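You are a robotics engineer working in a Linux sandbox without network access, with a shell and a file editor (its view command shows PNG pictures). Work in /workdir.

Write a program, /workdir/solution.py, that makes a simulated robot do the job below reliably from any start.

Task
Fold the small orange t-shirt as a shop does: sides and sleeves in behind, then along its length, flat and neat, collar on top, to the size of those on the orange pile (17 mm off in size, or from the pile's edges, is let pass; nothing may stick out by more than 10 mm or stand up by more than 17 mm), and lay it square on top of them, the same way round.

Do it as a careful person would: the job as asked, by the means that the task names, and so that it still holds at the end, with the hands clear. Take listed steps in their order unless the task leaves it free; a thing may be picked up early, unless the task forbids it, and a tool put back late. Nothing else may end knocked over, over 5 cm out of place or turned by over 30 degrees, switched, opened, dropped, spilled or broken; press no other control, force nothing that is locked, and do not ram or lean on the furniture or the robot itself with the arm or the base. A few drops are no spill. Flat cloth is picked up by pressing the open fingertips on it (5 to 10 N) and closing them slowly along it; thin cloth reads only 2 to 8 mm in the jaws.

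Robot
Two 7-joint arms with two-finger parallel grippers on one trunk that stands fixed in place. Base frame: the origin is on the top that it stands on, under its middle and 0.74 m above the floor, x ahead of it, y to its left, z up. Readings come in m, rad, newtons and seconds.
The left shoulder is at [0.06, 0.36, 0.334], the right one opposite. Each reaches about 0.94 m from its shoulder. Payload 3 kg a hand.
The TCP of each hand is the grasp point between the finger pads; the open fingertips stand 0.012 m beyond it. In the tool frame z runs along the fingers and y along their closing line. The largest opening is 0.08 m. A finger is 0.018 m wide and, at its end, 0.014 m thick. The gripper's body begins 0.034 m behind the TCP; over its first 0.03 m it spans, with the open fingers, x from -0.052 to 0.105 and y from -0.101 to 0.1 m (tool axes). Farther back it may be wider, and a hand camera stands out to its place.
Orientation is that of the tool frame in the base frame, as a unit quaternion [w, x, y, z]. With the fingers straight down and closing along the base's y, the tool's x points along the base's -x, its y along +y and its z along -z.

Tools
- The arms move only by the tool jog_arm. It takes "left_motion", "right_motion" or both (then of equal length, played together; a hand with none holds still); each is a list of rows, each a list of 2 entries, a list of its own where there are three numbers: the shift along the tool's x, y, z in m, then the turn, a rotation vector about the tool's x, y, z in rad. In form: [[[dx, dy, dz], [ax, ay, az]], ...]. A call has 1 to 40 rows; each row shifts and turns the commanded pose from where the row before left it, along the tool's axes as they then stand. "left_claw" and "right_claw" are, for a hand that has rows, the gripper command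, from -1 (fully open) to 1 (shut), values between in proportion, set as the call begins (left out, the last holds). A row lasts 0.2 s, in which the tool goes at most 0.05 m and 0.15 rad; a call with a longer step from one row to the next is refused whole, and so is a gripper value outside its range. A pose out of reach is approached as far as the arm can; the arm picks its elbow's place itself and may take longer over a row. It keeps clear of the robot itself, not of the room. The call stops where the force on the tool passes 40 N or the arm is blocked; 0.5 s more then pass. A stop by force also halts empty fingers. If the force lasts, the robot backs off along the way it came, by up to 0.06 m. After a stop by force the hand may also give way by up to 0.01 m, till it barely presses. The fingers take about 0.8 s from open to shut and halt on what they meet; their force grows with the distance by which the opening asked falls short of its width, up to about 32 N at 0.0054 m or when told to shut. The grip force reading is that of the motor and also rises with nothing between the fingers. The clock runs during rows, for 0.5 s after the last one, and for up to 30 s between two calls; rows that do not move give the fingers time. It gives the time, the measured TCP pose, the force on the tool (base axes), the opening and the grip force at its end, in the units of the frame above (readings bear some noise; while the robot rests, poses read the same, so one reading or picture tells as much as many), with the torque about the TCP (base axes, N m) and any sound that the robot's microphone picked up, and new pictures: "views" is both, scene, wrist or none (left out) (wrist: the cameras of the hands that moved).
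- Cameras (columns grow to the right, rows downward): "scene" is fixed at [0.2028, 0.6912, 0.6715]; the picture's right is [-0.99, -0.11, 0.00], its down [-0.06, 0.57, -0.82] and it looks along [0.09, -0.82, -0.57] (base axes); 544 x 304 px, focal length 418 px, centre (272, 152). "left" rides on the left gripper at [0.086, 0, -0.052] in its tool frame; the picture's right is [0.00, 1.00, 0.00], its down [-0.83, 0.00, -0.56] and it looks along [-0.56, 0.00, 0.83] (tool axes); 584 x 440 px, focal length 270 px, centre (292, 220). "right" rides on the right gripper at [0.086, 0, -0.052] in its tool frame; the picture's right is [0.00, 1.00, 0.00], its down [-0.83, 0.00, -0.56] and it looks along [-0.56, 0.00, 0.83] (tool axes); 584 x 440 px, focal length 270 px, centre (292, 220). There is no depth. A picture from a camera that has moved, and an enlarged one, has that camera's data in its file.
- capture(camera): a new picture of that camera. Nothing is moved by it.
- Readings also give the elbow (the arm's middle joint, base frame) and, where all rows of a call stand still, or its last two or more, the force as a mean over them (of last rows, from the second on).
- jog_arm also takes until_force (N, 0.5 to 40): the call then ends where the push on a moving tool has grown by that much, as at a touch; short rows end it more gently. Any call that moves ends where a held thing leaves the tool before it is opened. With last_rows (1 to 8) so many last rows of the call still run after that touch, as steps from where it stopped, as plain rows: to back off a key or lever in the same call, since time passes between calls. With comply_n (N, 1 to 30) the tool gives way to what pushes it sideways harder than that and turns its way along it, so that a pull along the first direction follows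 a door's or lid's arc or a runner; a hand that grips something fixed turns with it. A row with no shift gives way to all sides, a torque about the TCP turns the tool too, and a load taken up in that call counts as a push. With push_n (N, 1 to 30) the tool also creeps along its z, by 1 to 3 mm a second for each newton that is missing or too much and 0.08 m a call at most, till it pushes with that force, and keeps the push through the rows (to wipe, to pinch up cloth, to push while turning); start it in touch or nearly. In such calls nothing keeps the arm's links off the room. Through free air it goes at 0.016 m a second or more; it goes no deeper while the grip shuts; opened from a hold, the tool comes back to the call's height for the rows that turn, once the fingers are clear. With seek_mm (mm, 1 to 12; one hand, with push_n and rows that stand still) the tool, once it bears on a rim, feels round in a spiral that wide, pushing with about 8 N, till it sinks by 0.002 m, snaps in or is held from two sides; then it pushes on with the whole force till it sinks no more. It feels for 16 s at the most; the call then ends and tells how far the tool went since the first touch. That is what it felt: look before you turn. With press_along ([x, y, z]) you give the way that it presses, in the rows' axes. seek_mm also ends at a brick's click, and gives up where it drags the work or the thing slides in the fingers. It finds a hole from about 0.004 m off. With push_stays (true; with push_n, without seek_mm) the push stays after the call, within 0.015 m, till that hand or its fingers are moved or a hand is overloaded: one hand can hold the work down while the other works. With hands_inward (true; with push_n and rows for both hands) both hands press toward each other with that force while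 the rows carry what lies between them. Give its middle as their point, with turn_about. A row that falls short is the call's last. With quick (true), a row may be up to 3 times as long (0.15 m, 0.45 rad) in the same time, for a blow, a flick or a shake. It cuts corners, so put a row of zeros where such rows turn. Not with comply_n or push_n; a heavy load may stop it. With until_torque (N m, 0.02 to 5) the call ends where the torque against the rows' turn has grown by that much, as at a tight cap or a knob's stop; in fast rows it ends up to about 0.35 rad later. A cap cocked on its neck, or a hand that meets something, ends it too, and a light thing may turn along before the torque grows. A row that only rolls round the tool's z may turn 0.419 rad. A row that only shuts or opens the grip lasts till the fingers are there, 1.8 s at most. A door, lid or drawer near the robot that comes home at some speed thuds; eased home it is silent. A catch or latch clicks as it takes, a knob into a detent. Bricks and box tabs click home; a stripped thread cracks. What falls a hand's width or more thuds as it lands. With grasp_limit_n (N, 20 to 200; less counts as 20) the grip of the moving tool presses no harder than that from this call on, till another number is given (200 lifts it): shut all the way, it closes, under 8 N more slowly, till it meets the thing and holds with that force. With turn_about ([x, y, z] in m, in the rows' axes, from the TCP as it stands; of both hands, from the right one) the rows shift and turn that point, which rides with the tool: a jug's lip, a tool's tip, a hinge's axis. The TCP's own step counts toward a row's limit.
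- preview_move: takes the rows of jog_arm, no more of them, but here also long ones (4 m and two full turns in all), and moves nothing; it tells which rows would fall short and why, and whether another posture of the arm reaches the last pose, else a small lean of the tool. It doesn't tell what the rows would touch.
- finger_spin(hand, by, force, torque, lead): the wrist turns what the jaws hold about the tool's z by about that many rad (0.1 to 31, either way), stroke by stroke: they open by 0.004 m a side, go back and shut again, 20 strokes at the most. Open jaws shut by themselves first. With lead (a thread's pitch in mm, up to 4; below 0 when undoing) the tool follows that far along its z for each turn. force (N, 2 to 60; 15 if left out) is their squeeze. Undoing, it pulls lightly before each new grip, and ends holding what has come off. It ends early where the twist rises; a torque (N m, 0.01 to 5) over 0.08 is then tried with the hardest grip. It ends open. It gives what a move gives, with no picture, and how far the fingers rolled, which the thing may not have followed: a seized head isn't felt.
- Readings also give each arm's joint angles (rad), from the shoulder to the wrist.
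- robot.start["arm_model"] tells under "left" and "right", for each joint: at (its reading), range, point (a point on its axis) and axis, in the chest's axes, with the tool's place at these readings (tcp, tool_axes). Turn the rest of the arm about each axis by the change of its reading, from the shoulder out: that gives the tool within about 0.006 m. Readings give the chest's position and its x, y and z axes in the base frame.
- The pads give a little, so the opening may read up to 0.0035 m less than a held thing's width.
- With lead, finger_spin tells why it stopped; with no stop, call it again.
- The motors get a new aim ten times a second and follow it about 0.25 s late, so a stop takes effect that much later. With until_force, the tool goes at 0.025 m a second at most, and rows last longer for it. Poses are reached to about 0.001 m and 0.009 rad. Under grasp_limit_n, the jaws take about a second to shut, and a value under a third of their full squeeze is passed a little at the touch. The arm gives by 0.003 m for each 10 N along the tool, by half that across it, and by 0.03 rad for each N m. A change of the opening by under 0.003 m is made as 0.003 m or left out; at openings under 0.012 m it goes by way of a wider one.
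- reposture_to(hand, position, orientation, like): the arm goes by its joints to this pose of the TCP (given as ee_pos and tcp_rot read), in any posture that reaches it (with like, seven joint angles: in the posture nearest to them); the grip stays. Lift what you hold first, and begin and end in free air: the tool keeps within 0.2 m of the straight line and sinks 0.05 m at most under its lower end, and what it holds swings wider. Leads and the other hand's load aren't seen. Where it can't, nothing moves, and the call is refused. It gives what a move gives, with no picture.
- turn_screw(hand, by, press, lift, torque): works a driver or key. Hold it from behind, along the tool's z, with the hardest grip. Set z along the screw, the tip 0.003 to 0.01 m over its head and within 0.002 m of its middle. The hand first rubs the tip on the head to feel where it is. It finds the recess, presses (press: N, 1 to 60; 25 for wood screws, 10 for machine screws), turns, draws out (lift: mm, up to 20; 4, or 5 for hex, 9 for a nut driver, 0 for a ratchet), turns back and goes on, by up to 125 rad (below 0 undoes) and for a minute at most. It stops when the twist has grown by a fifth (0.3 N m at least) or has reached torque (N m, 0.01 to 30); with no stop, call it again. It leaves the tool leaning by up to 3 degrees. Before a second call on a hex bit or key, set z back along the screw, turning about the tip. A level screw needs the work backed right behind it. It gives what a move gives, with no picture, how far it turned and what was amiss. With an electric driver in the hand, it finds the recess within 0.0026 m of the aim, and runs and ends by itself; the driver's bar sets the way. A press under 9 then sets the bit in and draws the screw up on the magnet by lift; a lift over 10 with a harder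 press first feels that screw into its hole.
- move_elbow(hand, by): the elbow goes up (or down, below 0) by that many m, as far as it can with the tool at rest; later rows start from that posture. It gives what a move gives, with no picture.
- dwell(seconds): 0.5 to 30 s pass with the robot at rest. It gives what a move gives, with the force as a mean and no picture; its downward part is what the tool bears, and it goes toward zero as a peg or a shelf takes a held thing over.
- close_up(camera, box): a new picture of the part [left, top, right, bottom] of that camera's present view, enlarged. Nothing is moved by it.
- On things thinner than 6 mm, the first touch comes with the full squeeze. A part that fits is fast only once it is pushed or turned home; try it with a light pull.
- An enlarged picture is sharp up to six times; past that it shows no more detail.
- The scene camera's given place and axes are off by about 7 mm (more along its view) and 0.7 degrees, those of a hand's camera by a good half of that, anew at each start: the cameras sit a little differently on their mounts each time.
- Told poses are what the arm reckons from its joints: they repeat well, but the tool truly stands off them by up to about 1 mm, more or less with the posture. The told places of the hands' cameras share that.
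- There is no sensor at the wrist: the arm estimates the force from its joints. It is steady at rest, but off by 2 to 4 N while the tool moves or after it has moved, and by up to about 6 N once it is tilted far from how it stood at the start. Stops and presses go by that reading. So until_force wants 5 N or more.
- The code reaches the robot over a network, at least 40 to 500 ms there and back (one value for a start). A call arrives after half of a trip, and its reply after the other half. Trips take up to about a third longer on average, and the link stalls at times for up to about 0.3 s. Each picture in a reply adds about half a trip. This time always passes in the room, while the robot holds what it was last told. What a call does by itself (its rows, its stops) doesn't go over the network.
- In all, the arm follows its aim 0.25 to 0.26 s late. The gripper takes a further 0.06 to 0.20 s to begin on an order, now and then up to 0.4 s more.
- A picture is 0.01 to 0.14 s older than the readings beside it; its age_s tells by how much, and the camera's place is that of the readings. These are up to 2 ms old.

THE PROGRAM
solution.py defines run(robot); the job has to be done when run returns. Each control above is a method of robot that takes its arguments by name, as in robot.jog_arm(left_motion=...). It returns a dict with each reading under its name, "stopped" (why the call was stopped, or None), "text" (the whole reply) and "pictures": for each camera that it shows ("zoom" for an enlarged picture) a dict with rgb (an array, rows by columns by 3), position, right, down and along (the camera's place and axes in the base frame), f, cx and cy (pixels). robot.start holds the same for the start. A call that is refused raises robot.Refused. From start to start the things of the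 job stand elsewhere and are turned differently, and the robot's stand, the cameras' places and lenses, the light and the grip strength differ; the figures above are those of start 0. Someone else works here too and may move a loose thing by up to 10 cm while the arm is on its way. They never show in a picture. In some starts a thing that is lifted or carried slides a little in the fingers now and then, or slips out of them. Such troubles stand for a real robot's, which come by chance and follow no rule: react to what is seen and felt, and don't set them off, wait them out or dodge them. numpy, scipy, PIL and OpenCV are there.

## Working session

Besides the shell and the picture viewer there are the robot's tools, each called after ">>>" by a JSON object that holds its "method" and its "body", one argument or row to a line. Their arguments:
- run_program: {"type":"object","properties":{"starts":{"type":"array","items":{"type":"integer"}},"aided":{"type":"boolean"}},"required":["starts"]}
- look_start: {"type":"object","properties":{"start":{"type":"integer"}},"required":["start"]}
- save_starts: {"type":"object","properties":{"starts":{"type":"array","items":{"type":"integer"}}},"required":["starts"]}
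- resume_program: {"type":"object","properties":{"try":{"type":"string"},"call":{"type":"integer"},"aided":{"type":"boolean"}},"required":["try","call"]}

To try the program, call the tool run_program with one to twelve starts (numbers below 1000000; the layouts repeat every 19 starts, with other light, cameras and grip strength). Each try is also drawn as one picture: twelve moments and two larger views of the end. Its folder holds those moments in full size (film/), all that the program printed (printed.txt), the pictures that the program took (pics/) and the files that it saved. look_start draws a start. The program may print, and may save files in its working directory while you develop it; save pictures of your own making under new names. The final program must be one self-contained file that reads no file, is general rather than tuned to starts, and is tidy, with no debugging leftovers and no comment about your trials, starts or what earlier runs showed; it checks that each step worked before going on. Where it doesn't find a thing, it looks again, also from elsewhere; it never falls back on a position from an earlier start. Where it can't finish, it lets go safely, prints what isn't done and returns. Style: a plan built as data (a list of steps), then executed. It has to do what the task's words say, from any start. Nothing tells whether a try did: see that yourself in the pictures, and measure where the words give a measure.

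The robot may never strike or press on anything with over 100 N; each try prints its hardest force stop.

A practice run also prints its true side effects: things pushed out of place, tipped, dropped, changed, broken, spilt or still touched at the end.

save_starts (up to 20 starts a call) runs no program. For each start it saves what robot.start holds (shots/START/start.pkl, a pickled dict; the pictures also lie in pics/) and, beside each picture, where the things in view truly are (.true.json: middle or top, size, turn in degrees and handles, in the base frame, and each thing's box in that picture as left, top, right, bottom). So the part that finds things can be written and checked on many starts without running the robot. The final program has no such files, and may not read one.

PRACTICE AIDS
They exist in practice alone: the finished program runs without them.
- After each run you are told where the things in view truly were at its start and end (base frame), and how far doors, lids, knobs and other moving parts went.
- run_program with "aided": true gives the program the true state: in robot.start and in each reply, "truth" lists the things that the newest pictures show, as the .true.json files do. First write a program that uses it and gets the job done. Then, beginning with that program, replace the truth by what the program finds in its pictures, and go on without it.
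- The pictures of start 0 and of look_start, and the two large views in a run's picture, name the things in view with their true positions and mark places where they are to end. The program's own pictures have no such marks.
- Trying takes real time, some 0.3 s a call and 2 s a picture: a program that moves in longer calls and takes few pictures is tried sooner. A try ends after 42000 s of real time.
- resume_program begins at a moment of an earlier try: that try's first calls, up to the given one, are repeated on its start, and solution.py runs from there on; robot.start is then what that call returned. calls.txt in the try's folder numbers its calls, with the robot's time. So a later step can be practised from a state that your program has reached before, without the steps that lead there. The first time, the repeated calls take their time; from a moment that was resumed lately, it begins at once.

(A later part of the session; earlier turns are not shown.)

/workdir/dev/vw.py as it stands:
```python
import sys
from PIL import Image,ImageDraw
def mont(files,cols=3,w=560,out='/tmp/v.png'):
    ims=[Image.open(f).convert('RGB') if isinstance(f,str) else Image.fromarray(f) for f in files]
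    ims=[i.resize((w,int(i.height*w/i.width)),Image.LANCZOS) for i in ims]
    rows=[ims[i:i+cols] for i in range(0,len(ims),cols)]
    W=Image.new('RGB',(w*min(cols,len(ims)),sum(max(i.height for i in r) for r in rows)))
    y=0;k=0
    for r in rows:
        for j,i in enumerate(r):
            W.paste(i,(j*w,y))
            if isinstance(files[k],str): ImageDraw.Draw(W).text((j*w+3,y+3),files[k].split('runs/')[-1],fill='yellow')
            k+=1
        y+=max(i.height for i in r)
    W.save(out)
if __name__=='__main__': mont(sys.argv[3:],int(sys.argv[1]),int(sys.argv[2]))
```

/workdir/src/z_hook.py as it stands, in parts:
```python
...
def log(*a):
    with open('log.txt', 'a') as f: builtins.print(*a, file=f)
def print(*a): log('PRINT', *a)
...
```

View /workdir/runs/050_start74/film.png

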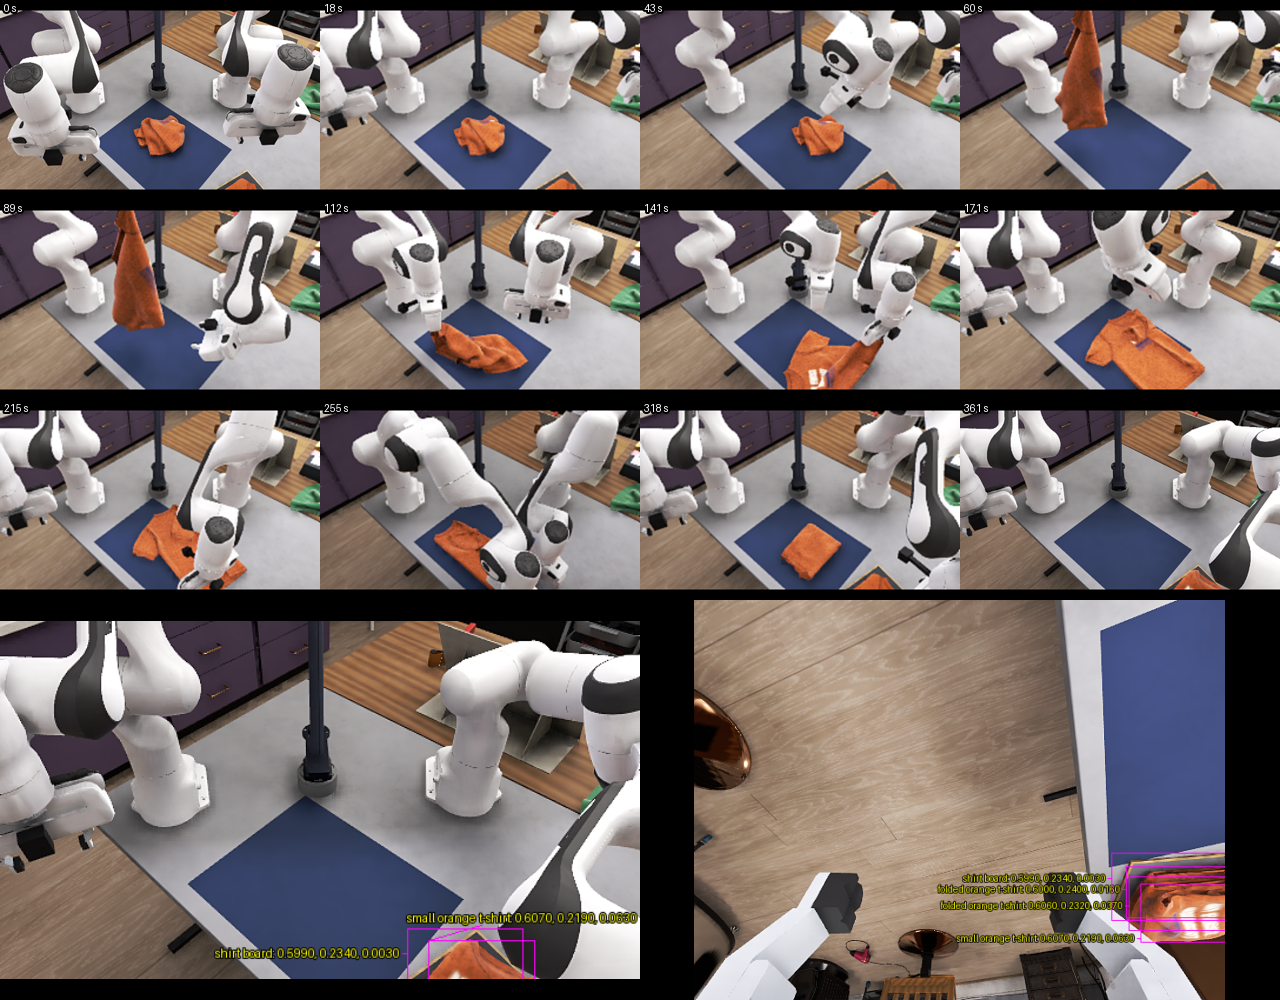

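```bash
cd /workdir; cat > dev/e21.py <<'EOF'
import re,glob,sys
rows=[]
for f in sorted(sum((glob.glob(f'runs/{b}_*/log.txt') for b in sys.argv[1:]),[])):
    L=open(f).read().split('\n'); step=''
    for i,l in enumerate(L):
        if l.startswith('STEP'): step=l.split()[1]
        if l.startswith('   pinch') and step in('pick_up','take_hem_corner','take_other_sleeve'):
            z=float(re.search(r"'z([0-9.]+)'",l).group(1)); nxt=' '.join(L[i+1:i+3])
            m=re.search(r"touch \d+ \('.', array\(\[(.*?)\]\), ([0-9.]+), (\[.*?\])",nxt)
            rows.append((step,z,f[5:-8],m and m.group(1).split(',')[-1].strip(),m and m.group(2),m and m.group(3),'STOP' if 'force on' in nxt else ''))
for st in('pick_up','take_hem_corner','take_other_sleeve'):
    R=sorted(r for r in rows if r[0]==st); print(st,len(R))
    print(' '.join(f"{r[1]*1e3:.1f}>{r[3][-2:] if r[3] else ''}:{float(r[4] or 0)*1e3:.1f}{r[6]}" for r in R))
EOF
python3 dev/e21.py 047 048 049 050; python3 dev/v2.py 4 420 o 0.37 -0.17 0.1 0.005 runs/050_start{59,68,62,64}/*take_hem_corner.pkl runs/050_start60/26_take_hem_corner.pkl
```

```text
pick_up 155
14.3>14:3.0 14.5>14:2.3 14.5>14:2.4 14.6>15:2.3 14.6>14:2.7 14.7>14:2.3 14.7>14:2.8 14.7>15:3.4 14.8>15:3.1 14.9>15:2.7 14.9>15:2.4 14.9>15:2.8 14.9>15:2.3 14.9>15:2.9 15.0>15:2.2 15.1>15:2.3 15.2>15:2.9 15.2>15:1.8 15.3>15:2.5 15.3>15:2.6 15.5>15:2.2 15.5>15:2.8 15.5>15:2.5 15.5>15:2.2 15.6>15:3.1 15.7>15:3.3 15.7>15:2.8 15.8>16:2.5 15.8>15:2.0 15.9>16:2.9 16.0>15:2.5 16.0>16:3.0 16.0>16:2.8 16.0>15:2.3 16.0>16:2.7 16.1>15:2.6 16.1>16:3.1 16.2>16:2.3 16.3>16:3.0 16.3>16:2.1 16.4>16:3.4 16.4>16:2.3 16.5>15:2.2 16.5>16:3.4 16.6>16:0.0 16.6>16:2.5 16.6>16:4.7 16.6>16:3.0 16.7>16:2.5 16.7>15:2.3 16.7>16:2.6 16.7>16:3.0 16.8>17:2.9 16.8>15:0.0 16.8>15:0.0 16.9>17:2.5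 16.9>17:2.5 16.9>17:3.4 16.9>17:2.9 16.9>17:3.3 17.0>17:1.8 17.2>16:3.7 17.2>17:2.8 17.2>18:1.7 17.3>17:2.4 17.3>17:4.0 17.3>15:2.3 17.4>17:3.3 17.5>17:2.6 17.5>17:3.1 17.5>17:2.9 17.5>17:4.3 17.6>17:3.1 17.6>18:2.6 17.7>15:0.0 17.7>17:2.6 17.7>18:3.2 17.7>17:2.4 17.7>18:2.5 17.8>18:0.0 17.9>18:2.8 18.1>16:3.1 18.1>15:1.9 18.2>15:2.6 18.2>16:2.1 18.2>15:2.5 18.2>16:2.5 18.2>15:2.1 18.3>15:2.8 18.3>16:2.0 18.3>17:1.9 18.3>16:3.0 18.4>16:3.2 18.4>16:2.0 18.4>17:2.2 18.5>17:3.0 18.5>17:2.0 18.5>15:2.0 18.5>17:2.0 18.5>15:2.4 18.6>19:3.1 18.6>16:2.2 18.6>15:2.3 18.6>16:2.2 18.7>17:2.0 18.7>17:2.0 18.7>15:1.9 18.7>15:1.9 18.8>16:2.2 18.8>16:2.1 18.8>16:1.8 18.8>16:2.2 18.8>15:1.5 18.8>15:2.1 18.9>16:2.2 18.9>15:2.2 19.0>17:2.2 19.0>16:2.2 19.0>16:2.5 19.0>17:4.4 19.1>17:2.1 19.1>18:2.0 19.2>18:1.9 19.2>16:2.1 19.3>15:2.1 19.3>17:2.5 19.3>17:1.9 19.4>16:2.4 19.6>15:2.3 19.6>18:0.0 19.7>16:2.2 19.7>02:7.9 19.8>17:2.5 19.8>16:2.1 19.8>22:2.5 19.9>17:3.3 19.9>18:2.3 20.1>19:2.6 20.1>19:0.0 20.2>16:2.3 20.2>18:4.2 20.5>18:3.5 20.7>17:2.0 21.2>15:2.1 21.3>16:2.1 21.3>18:2.3 21.3>19:0.0 21.6>19:0.0 22.9>17:3.3 23.0>17:2.5 23.1>21:1.8 23.3>21:2.9 23.4>19:3.1 24.1>19:3.0 25.7>25:2.5
take_hem_corner 78
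14.9>15:2.4 15.0>15:2.6 15.0>14:2.5 15.0>14:2.9 15.1>15:2.6 15.1>14:2.3 15.1>15:2.9 15.2>14:2.7 15.3>15:2.2 15.3>15:2.6 15.3>15:2.4 15.3>15:2.6 15.3>15:2.6 15.4>15:2.9 15.4>15:3.0 15.5>15:2.8 15.5>15:2.5 15.5>15:2.9 15.7>15:2.8 15.8>15:2.5 15.8>15:2.9 15.9>16:3.4 16.0>15:3.0 16.0>16:4.0 16.0>15:2.3 16.0>15:2.5 16.1>16:2.3 16.1>15:2.7 16.1>15:2.4 16.3>16:2.5 16.4>16:2.7 16.4>16:2.8 16.6>16:2.9 16.6>17:2.9 16.6>16:1.8 16.6>16:2.5 16.6>16:2.8 16.7>16:2.3 16.7>16:2.9 16.7>16:2.7 16.7>16:3.0 16.7>16:3.1 16.8>15:2.3 16.8>15:1.8 16.9>15:2.5 16.9>16:2.7 17.0>15:3.0 17.0>16:2.6 17.0>16:2.1 17.1>16:2.5 17.1>15:2.8 17.1>16:3.3 17.1>17:3.9 17.1>16:2.4 17.2>15:2.3 17.2>17:2.2 17.2>15:2.2 17.2>16:2.7 17.2>16:2.3 17.4>17:2.6 17.4>17:3.5 17.4>16:2.7 17.4>16:2.9 17.6>15:2.4 17.7>16:2.3 17.7>15:2.2 17.9>17:2.3 18.0>15:1.8 18.1>15:2.2 18.2>15:0.0STOP 18.3>16:3.1 18.3>17:3.4 18.5>16:2.9 18.6>17:4.6 18.7>15:2.9 18.7>18:3.6STOP 19.2>17:22.8STOP 19.3>17:4.6
take_other_sleeve 57
14.2>14:2.4 14.6>14:3.1 14.6>14:2.2 14.6>14:2.6 14.6>14:2.6 14.7>15:2.5 14.7>15:2.5 14.8>14:2.2 14.8>14:2.3 14.8>14:2.2 14.9>15:2.2 14.9>15:2.6 14.9>14:2.6 14.9>15:2.4 15.0>15:2.1 15.0>15:2.3 15.0>15:2.2 15.0>15:2.3 15.0>14:2.1 15.0>15:3.0 15.1>15:2.2 15.2>15:2.4 15.2>15:2.2 15.2>15:2.4 15.2>15:2.4 15.3>15:2.6 15.3>15:3.9 15.3>15:2.5 15.4>15:0.0 15.5>15:2.2 15.5>15:2.5 15.5>15:2.4 15.5>15:2.7 15.5>14:2.2 15.6>15:2.5 15.8>15:2.4 15.8>16:2.9 15.8>15:2.6 15.9>16:2.2 16.0>16:2.7 16.2>16:2.6 16.4>16:2.7 16.5>15:2.3 16.5>15:2.2 16.5>16:2.5 16.5>15:1.8 16.5>15:2.1 16.6>15:2.1 16.6>15:2.2 16.7>16:2.3 16.7>15:1.8 16.7>15:2.5 16.8>15:2.4 17.0>16:2.4 17.0>17:2.7 17.0>16:2.2 17.7>16:3.1
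```

View /tmp/v.png

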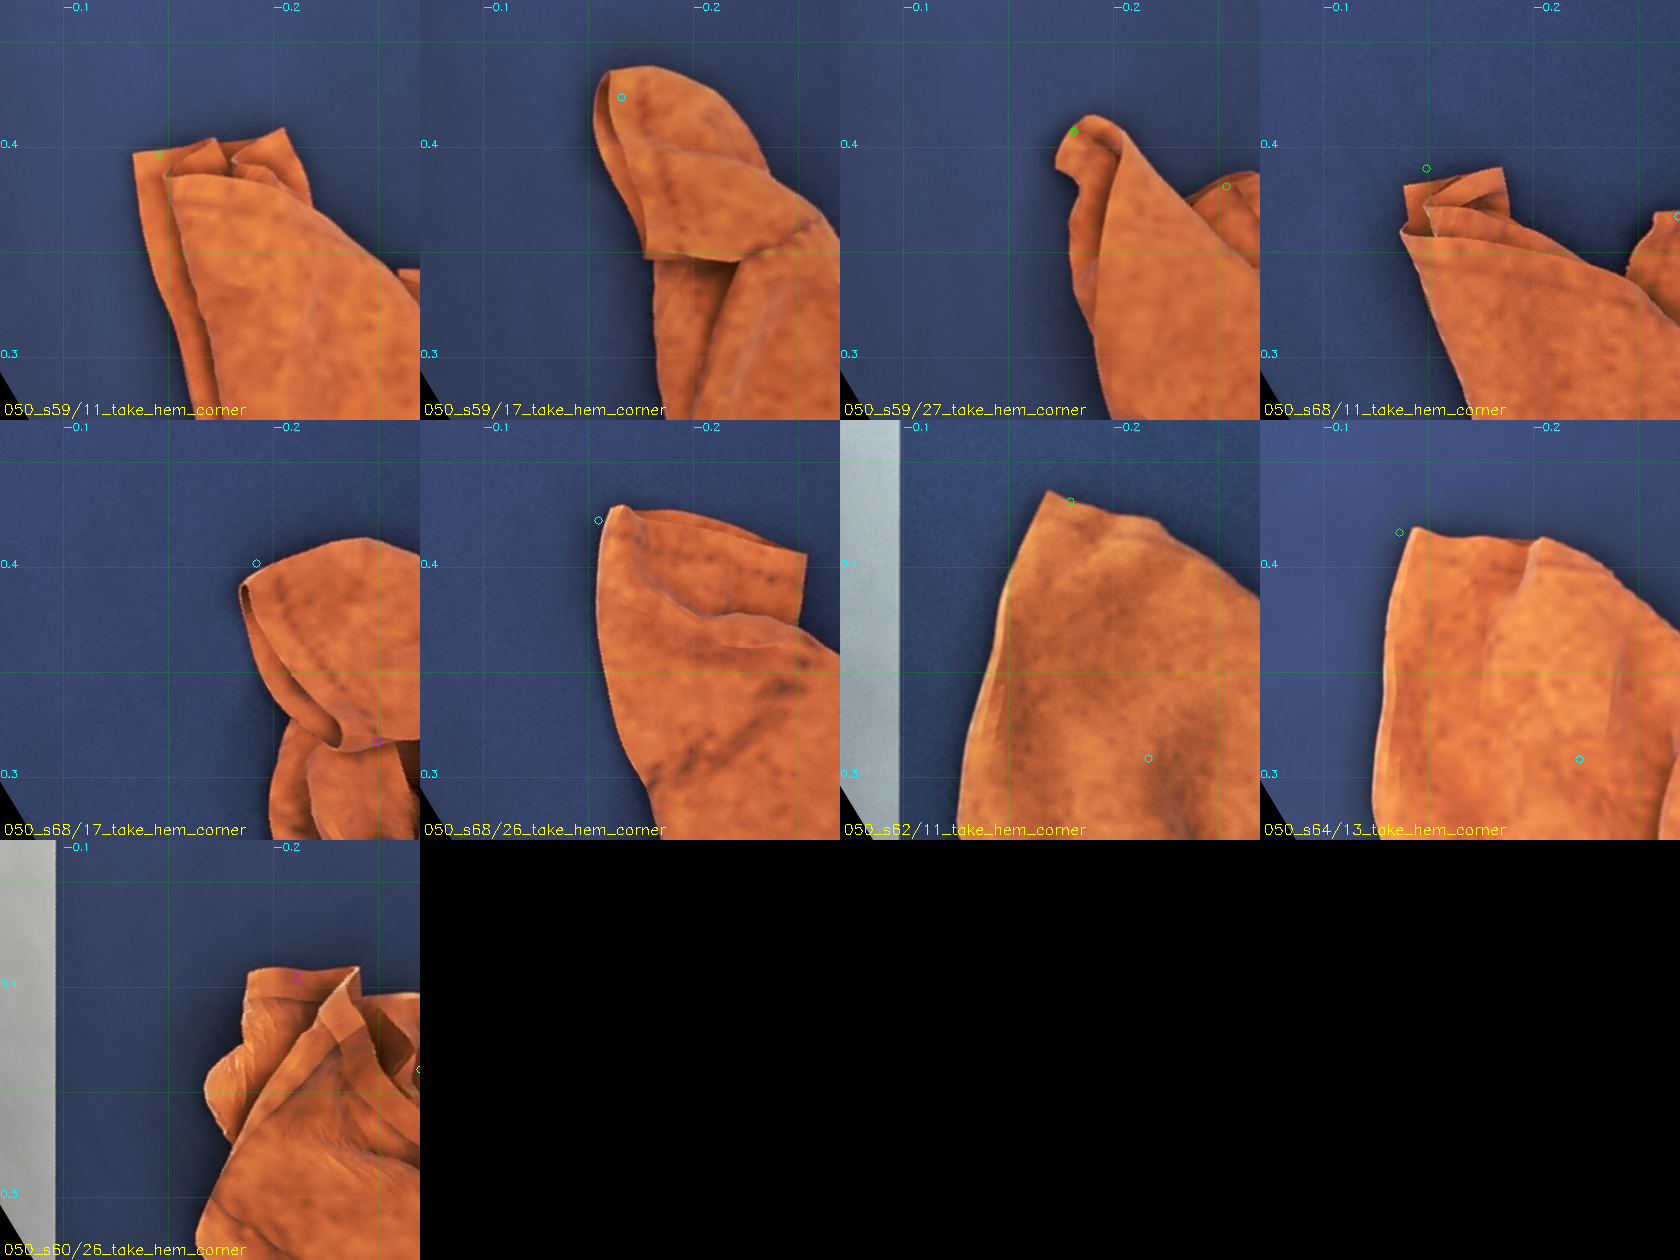

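```bash
cd /workdir; F=""; for s in 58 60 71; do F="$F $(ls runs/050_start$s/*take_other_sleeve.pkl | head -1) $(ls runs/050_start$s/*take_shoulder.pkl | head -1) $(ls runs/050_start$s/*take_free_side.pkl | head -2)"; done; python3 dev/v2.py 4 420 $F; cp /tmp/v.png /tmp/v1.png; F=""; for s in 57 58 62 64 69 70 71 74 75; do F="$F $(ls runs/050_start$s/*take_free_side.pkl | tail -1) $(ls runs/050_start$s/*fold_hem_up.pkl | tail -1) $(ls runs/050_start$s/*turn_packet.pkl | tail -1)"; done; python3 dev/v2.py 6 300 $F
```

```text
(no output)
```

View /tmp/v1.png

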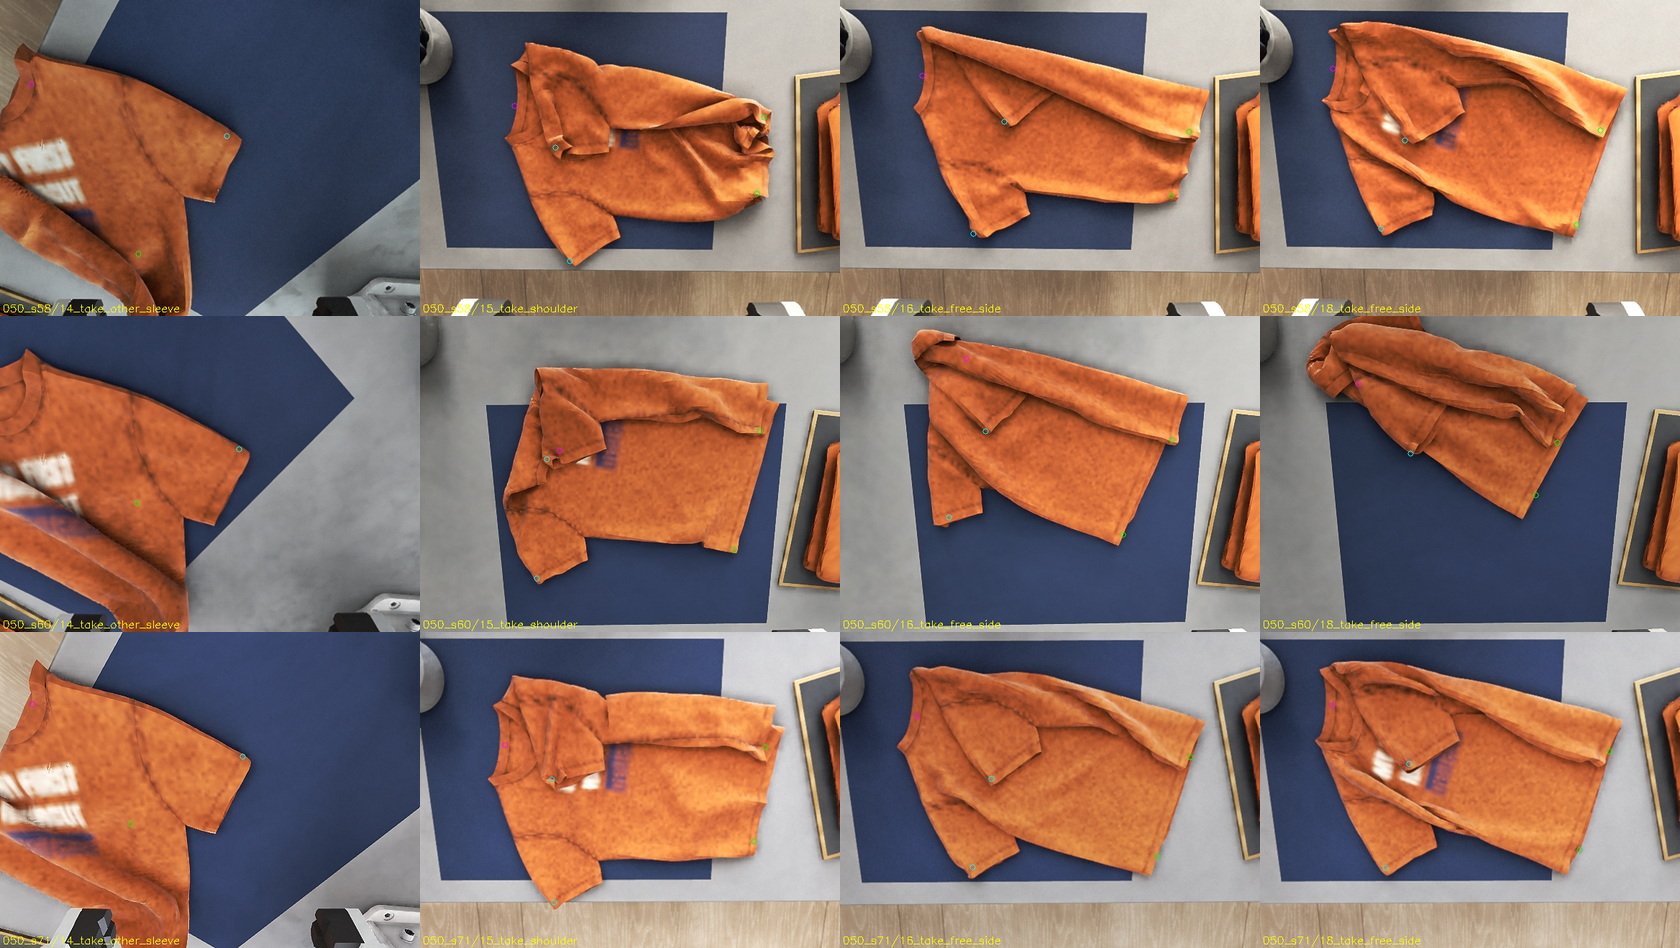

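View /tmp/v.png

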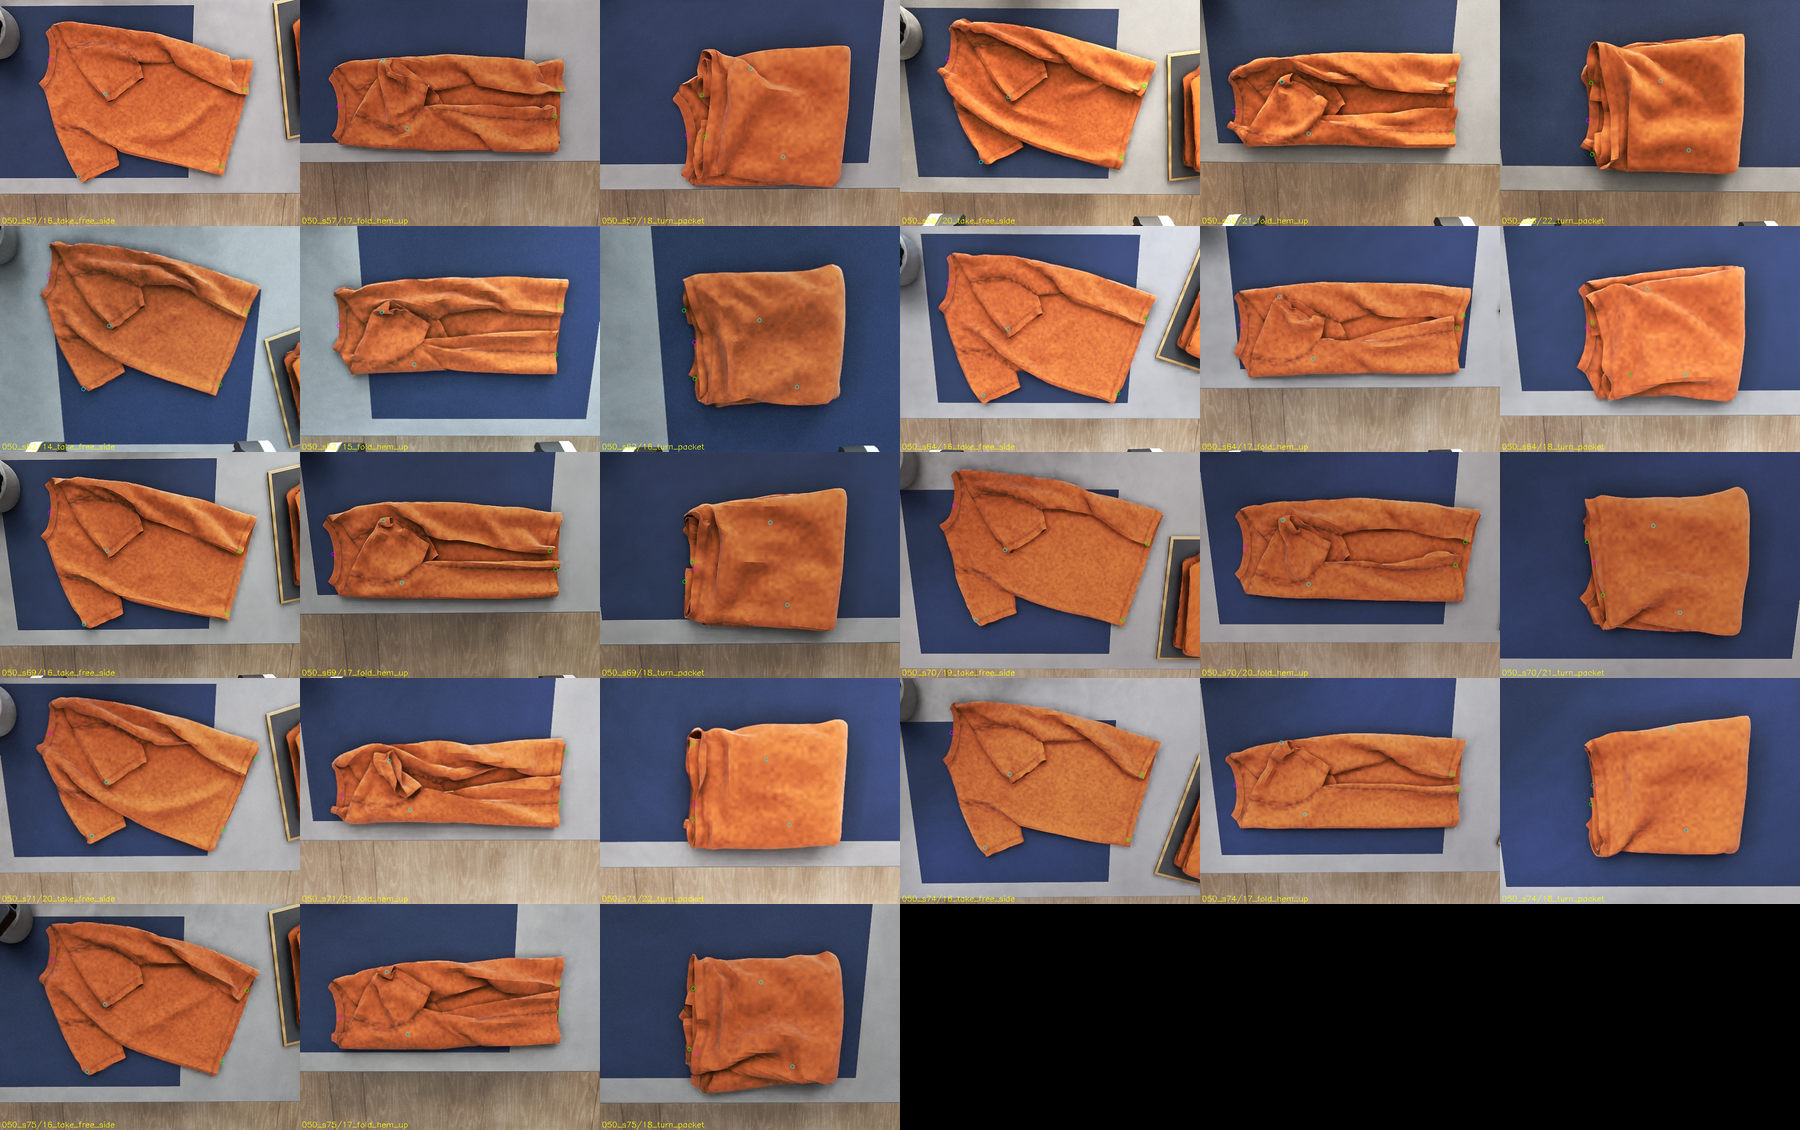

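```bash
cd /workdir; F=""; for s in 38 40 43 45 49 52; do F="$F $(ls runs/049_start$s/*take_free_side.pkl | tail -1) $(ls runs/049_start$s/*fold_hem_up.pkl | tail -1)"; done; python3 dev/v2.py 6 300 $F $(ls runs/050_start62/*check_pile.pkl | head -2) $(ls runs/050_start62/*check_pile.pkl | tail -1) runs/050_start62/*hang?.pkl runs/050_start74/*hangl.pkl; grep "pic.*check_pile" runs/050_start62/log.txt | cut -c1-60
```

```text
   pic 23_check_pile open 0.26 top 0.089 corners [[ 0.503 -0
   pic 24_check_pile open 0.26 top 0.089 corners [[ 0.503 -0
   pic 25_check_pile open 0.26 top 0.087 corners [[ 0.502 -0
   pic 26_check_pile open 0.26 top 0.087 corners [[ 0.502 -0
   pic 27_check_pile open 0.26 top 0.087 corners [[ 0.502 -0
   pic 28_check_pile open 0.26 top 0.087 corners [[ 0.502 -0
```

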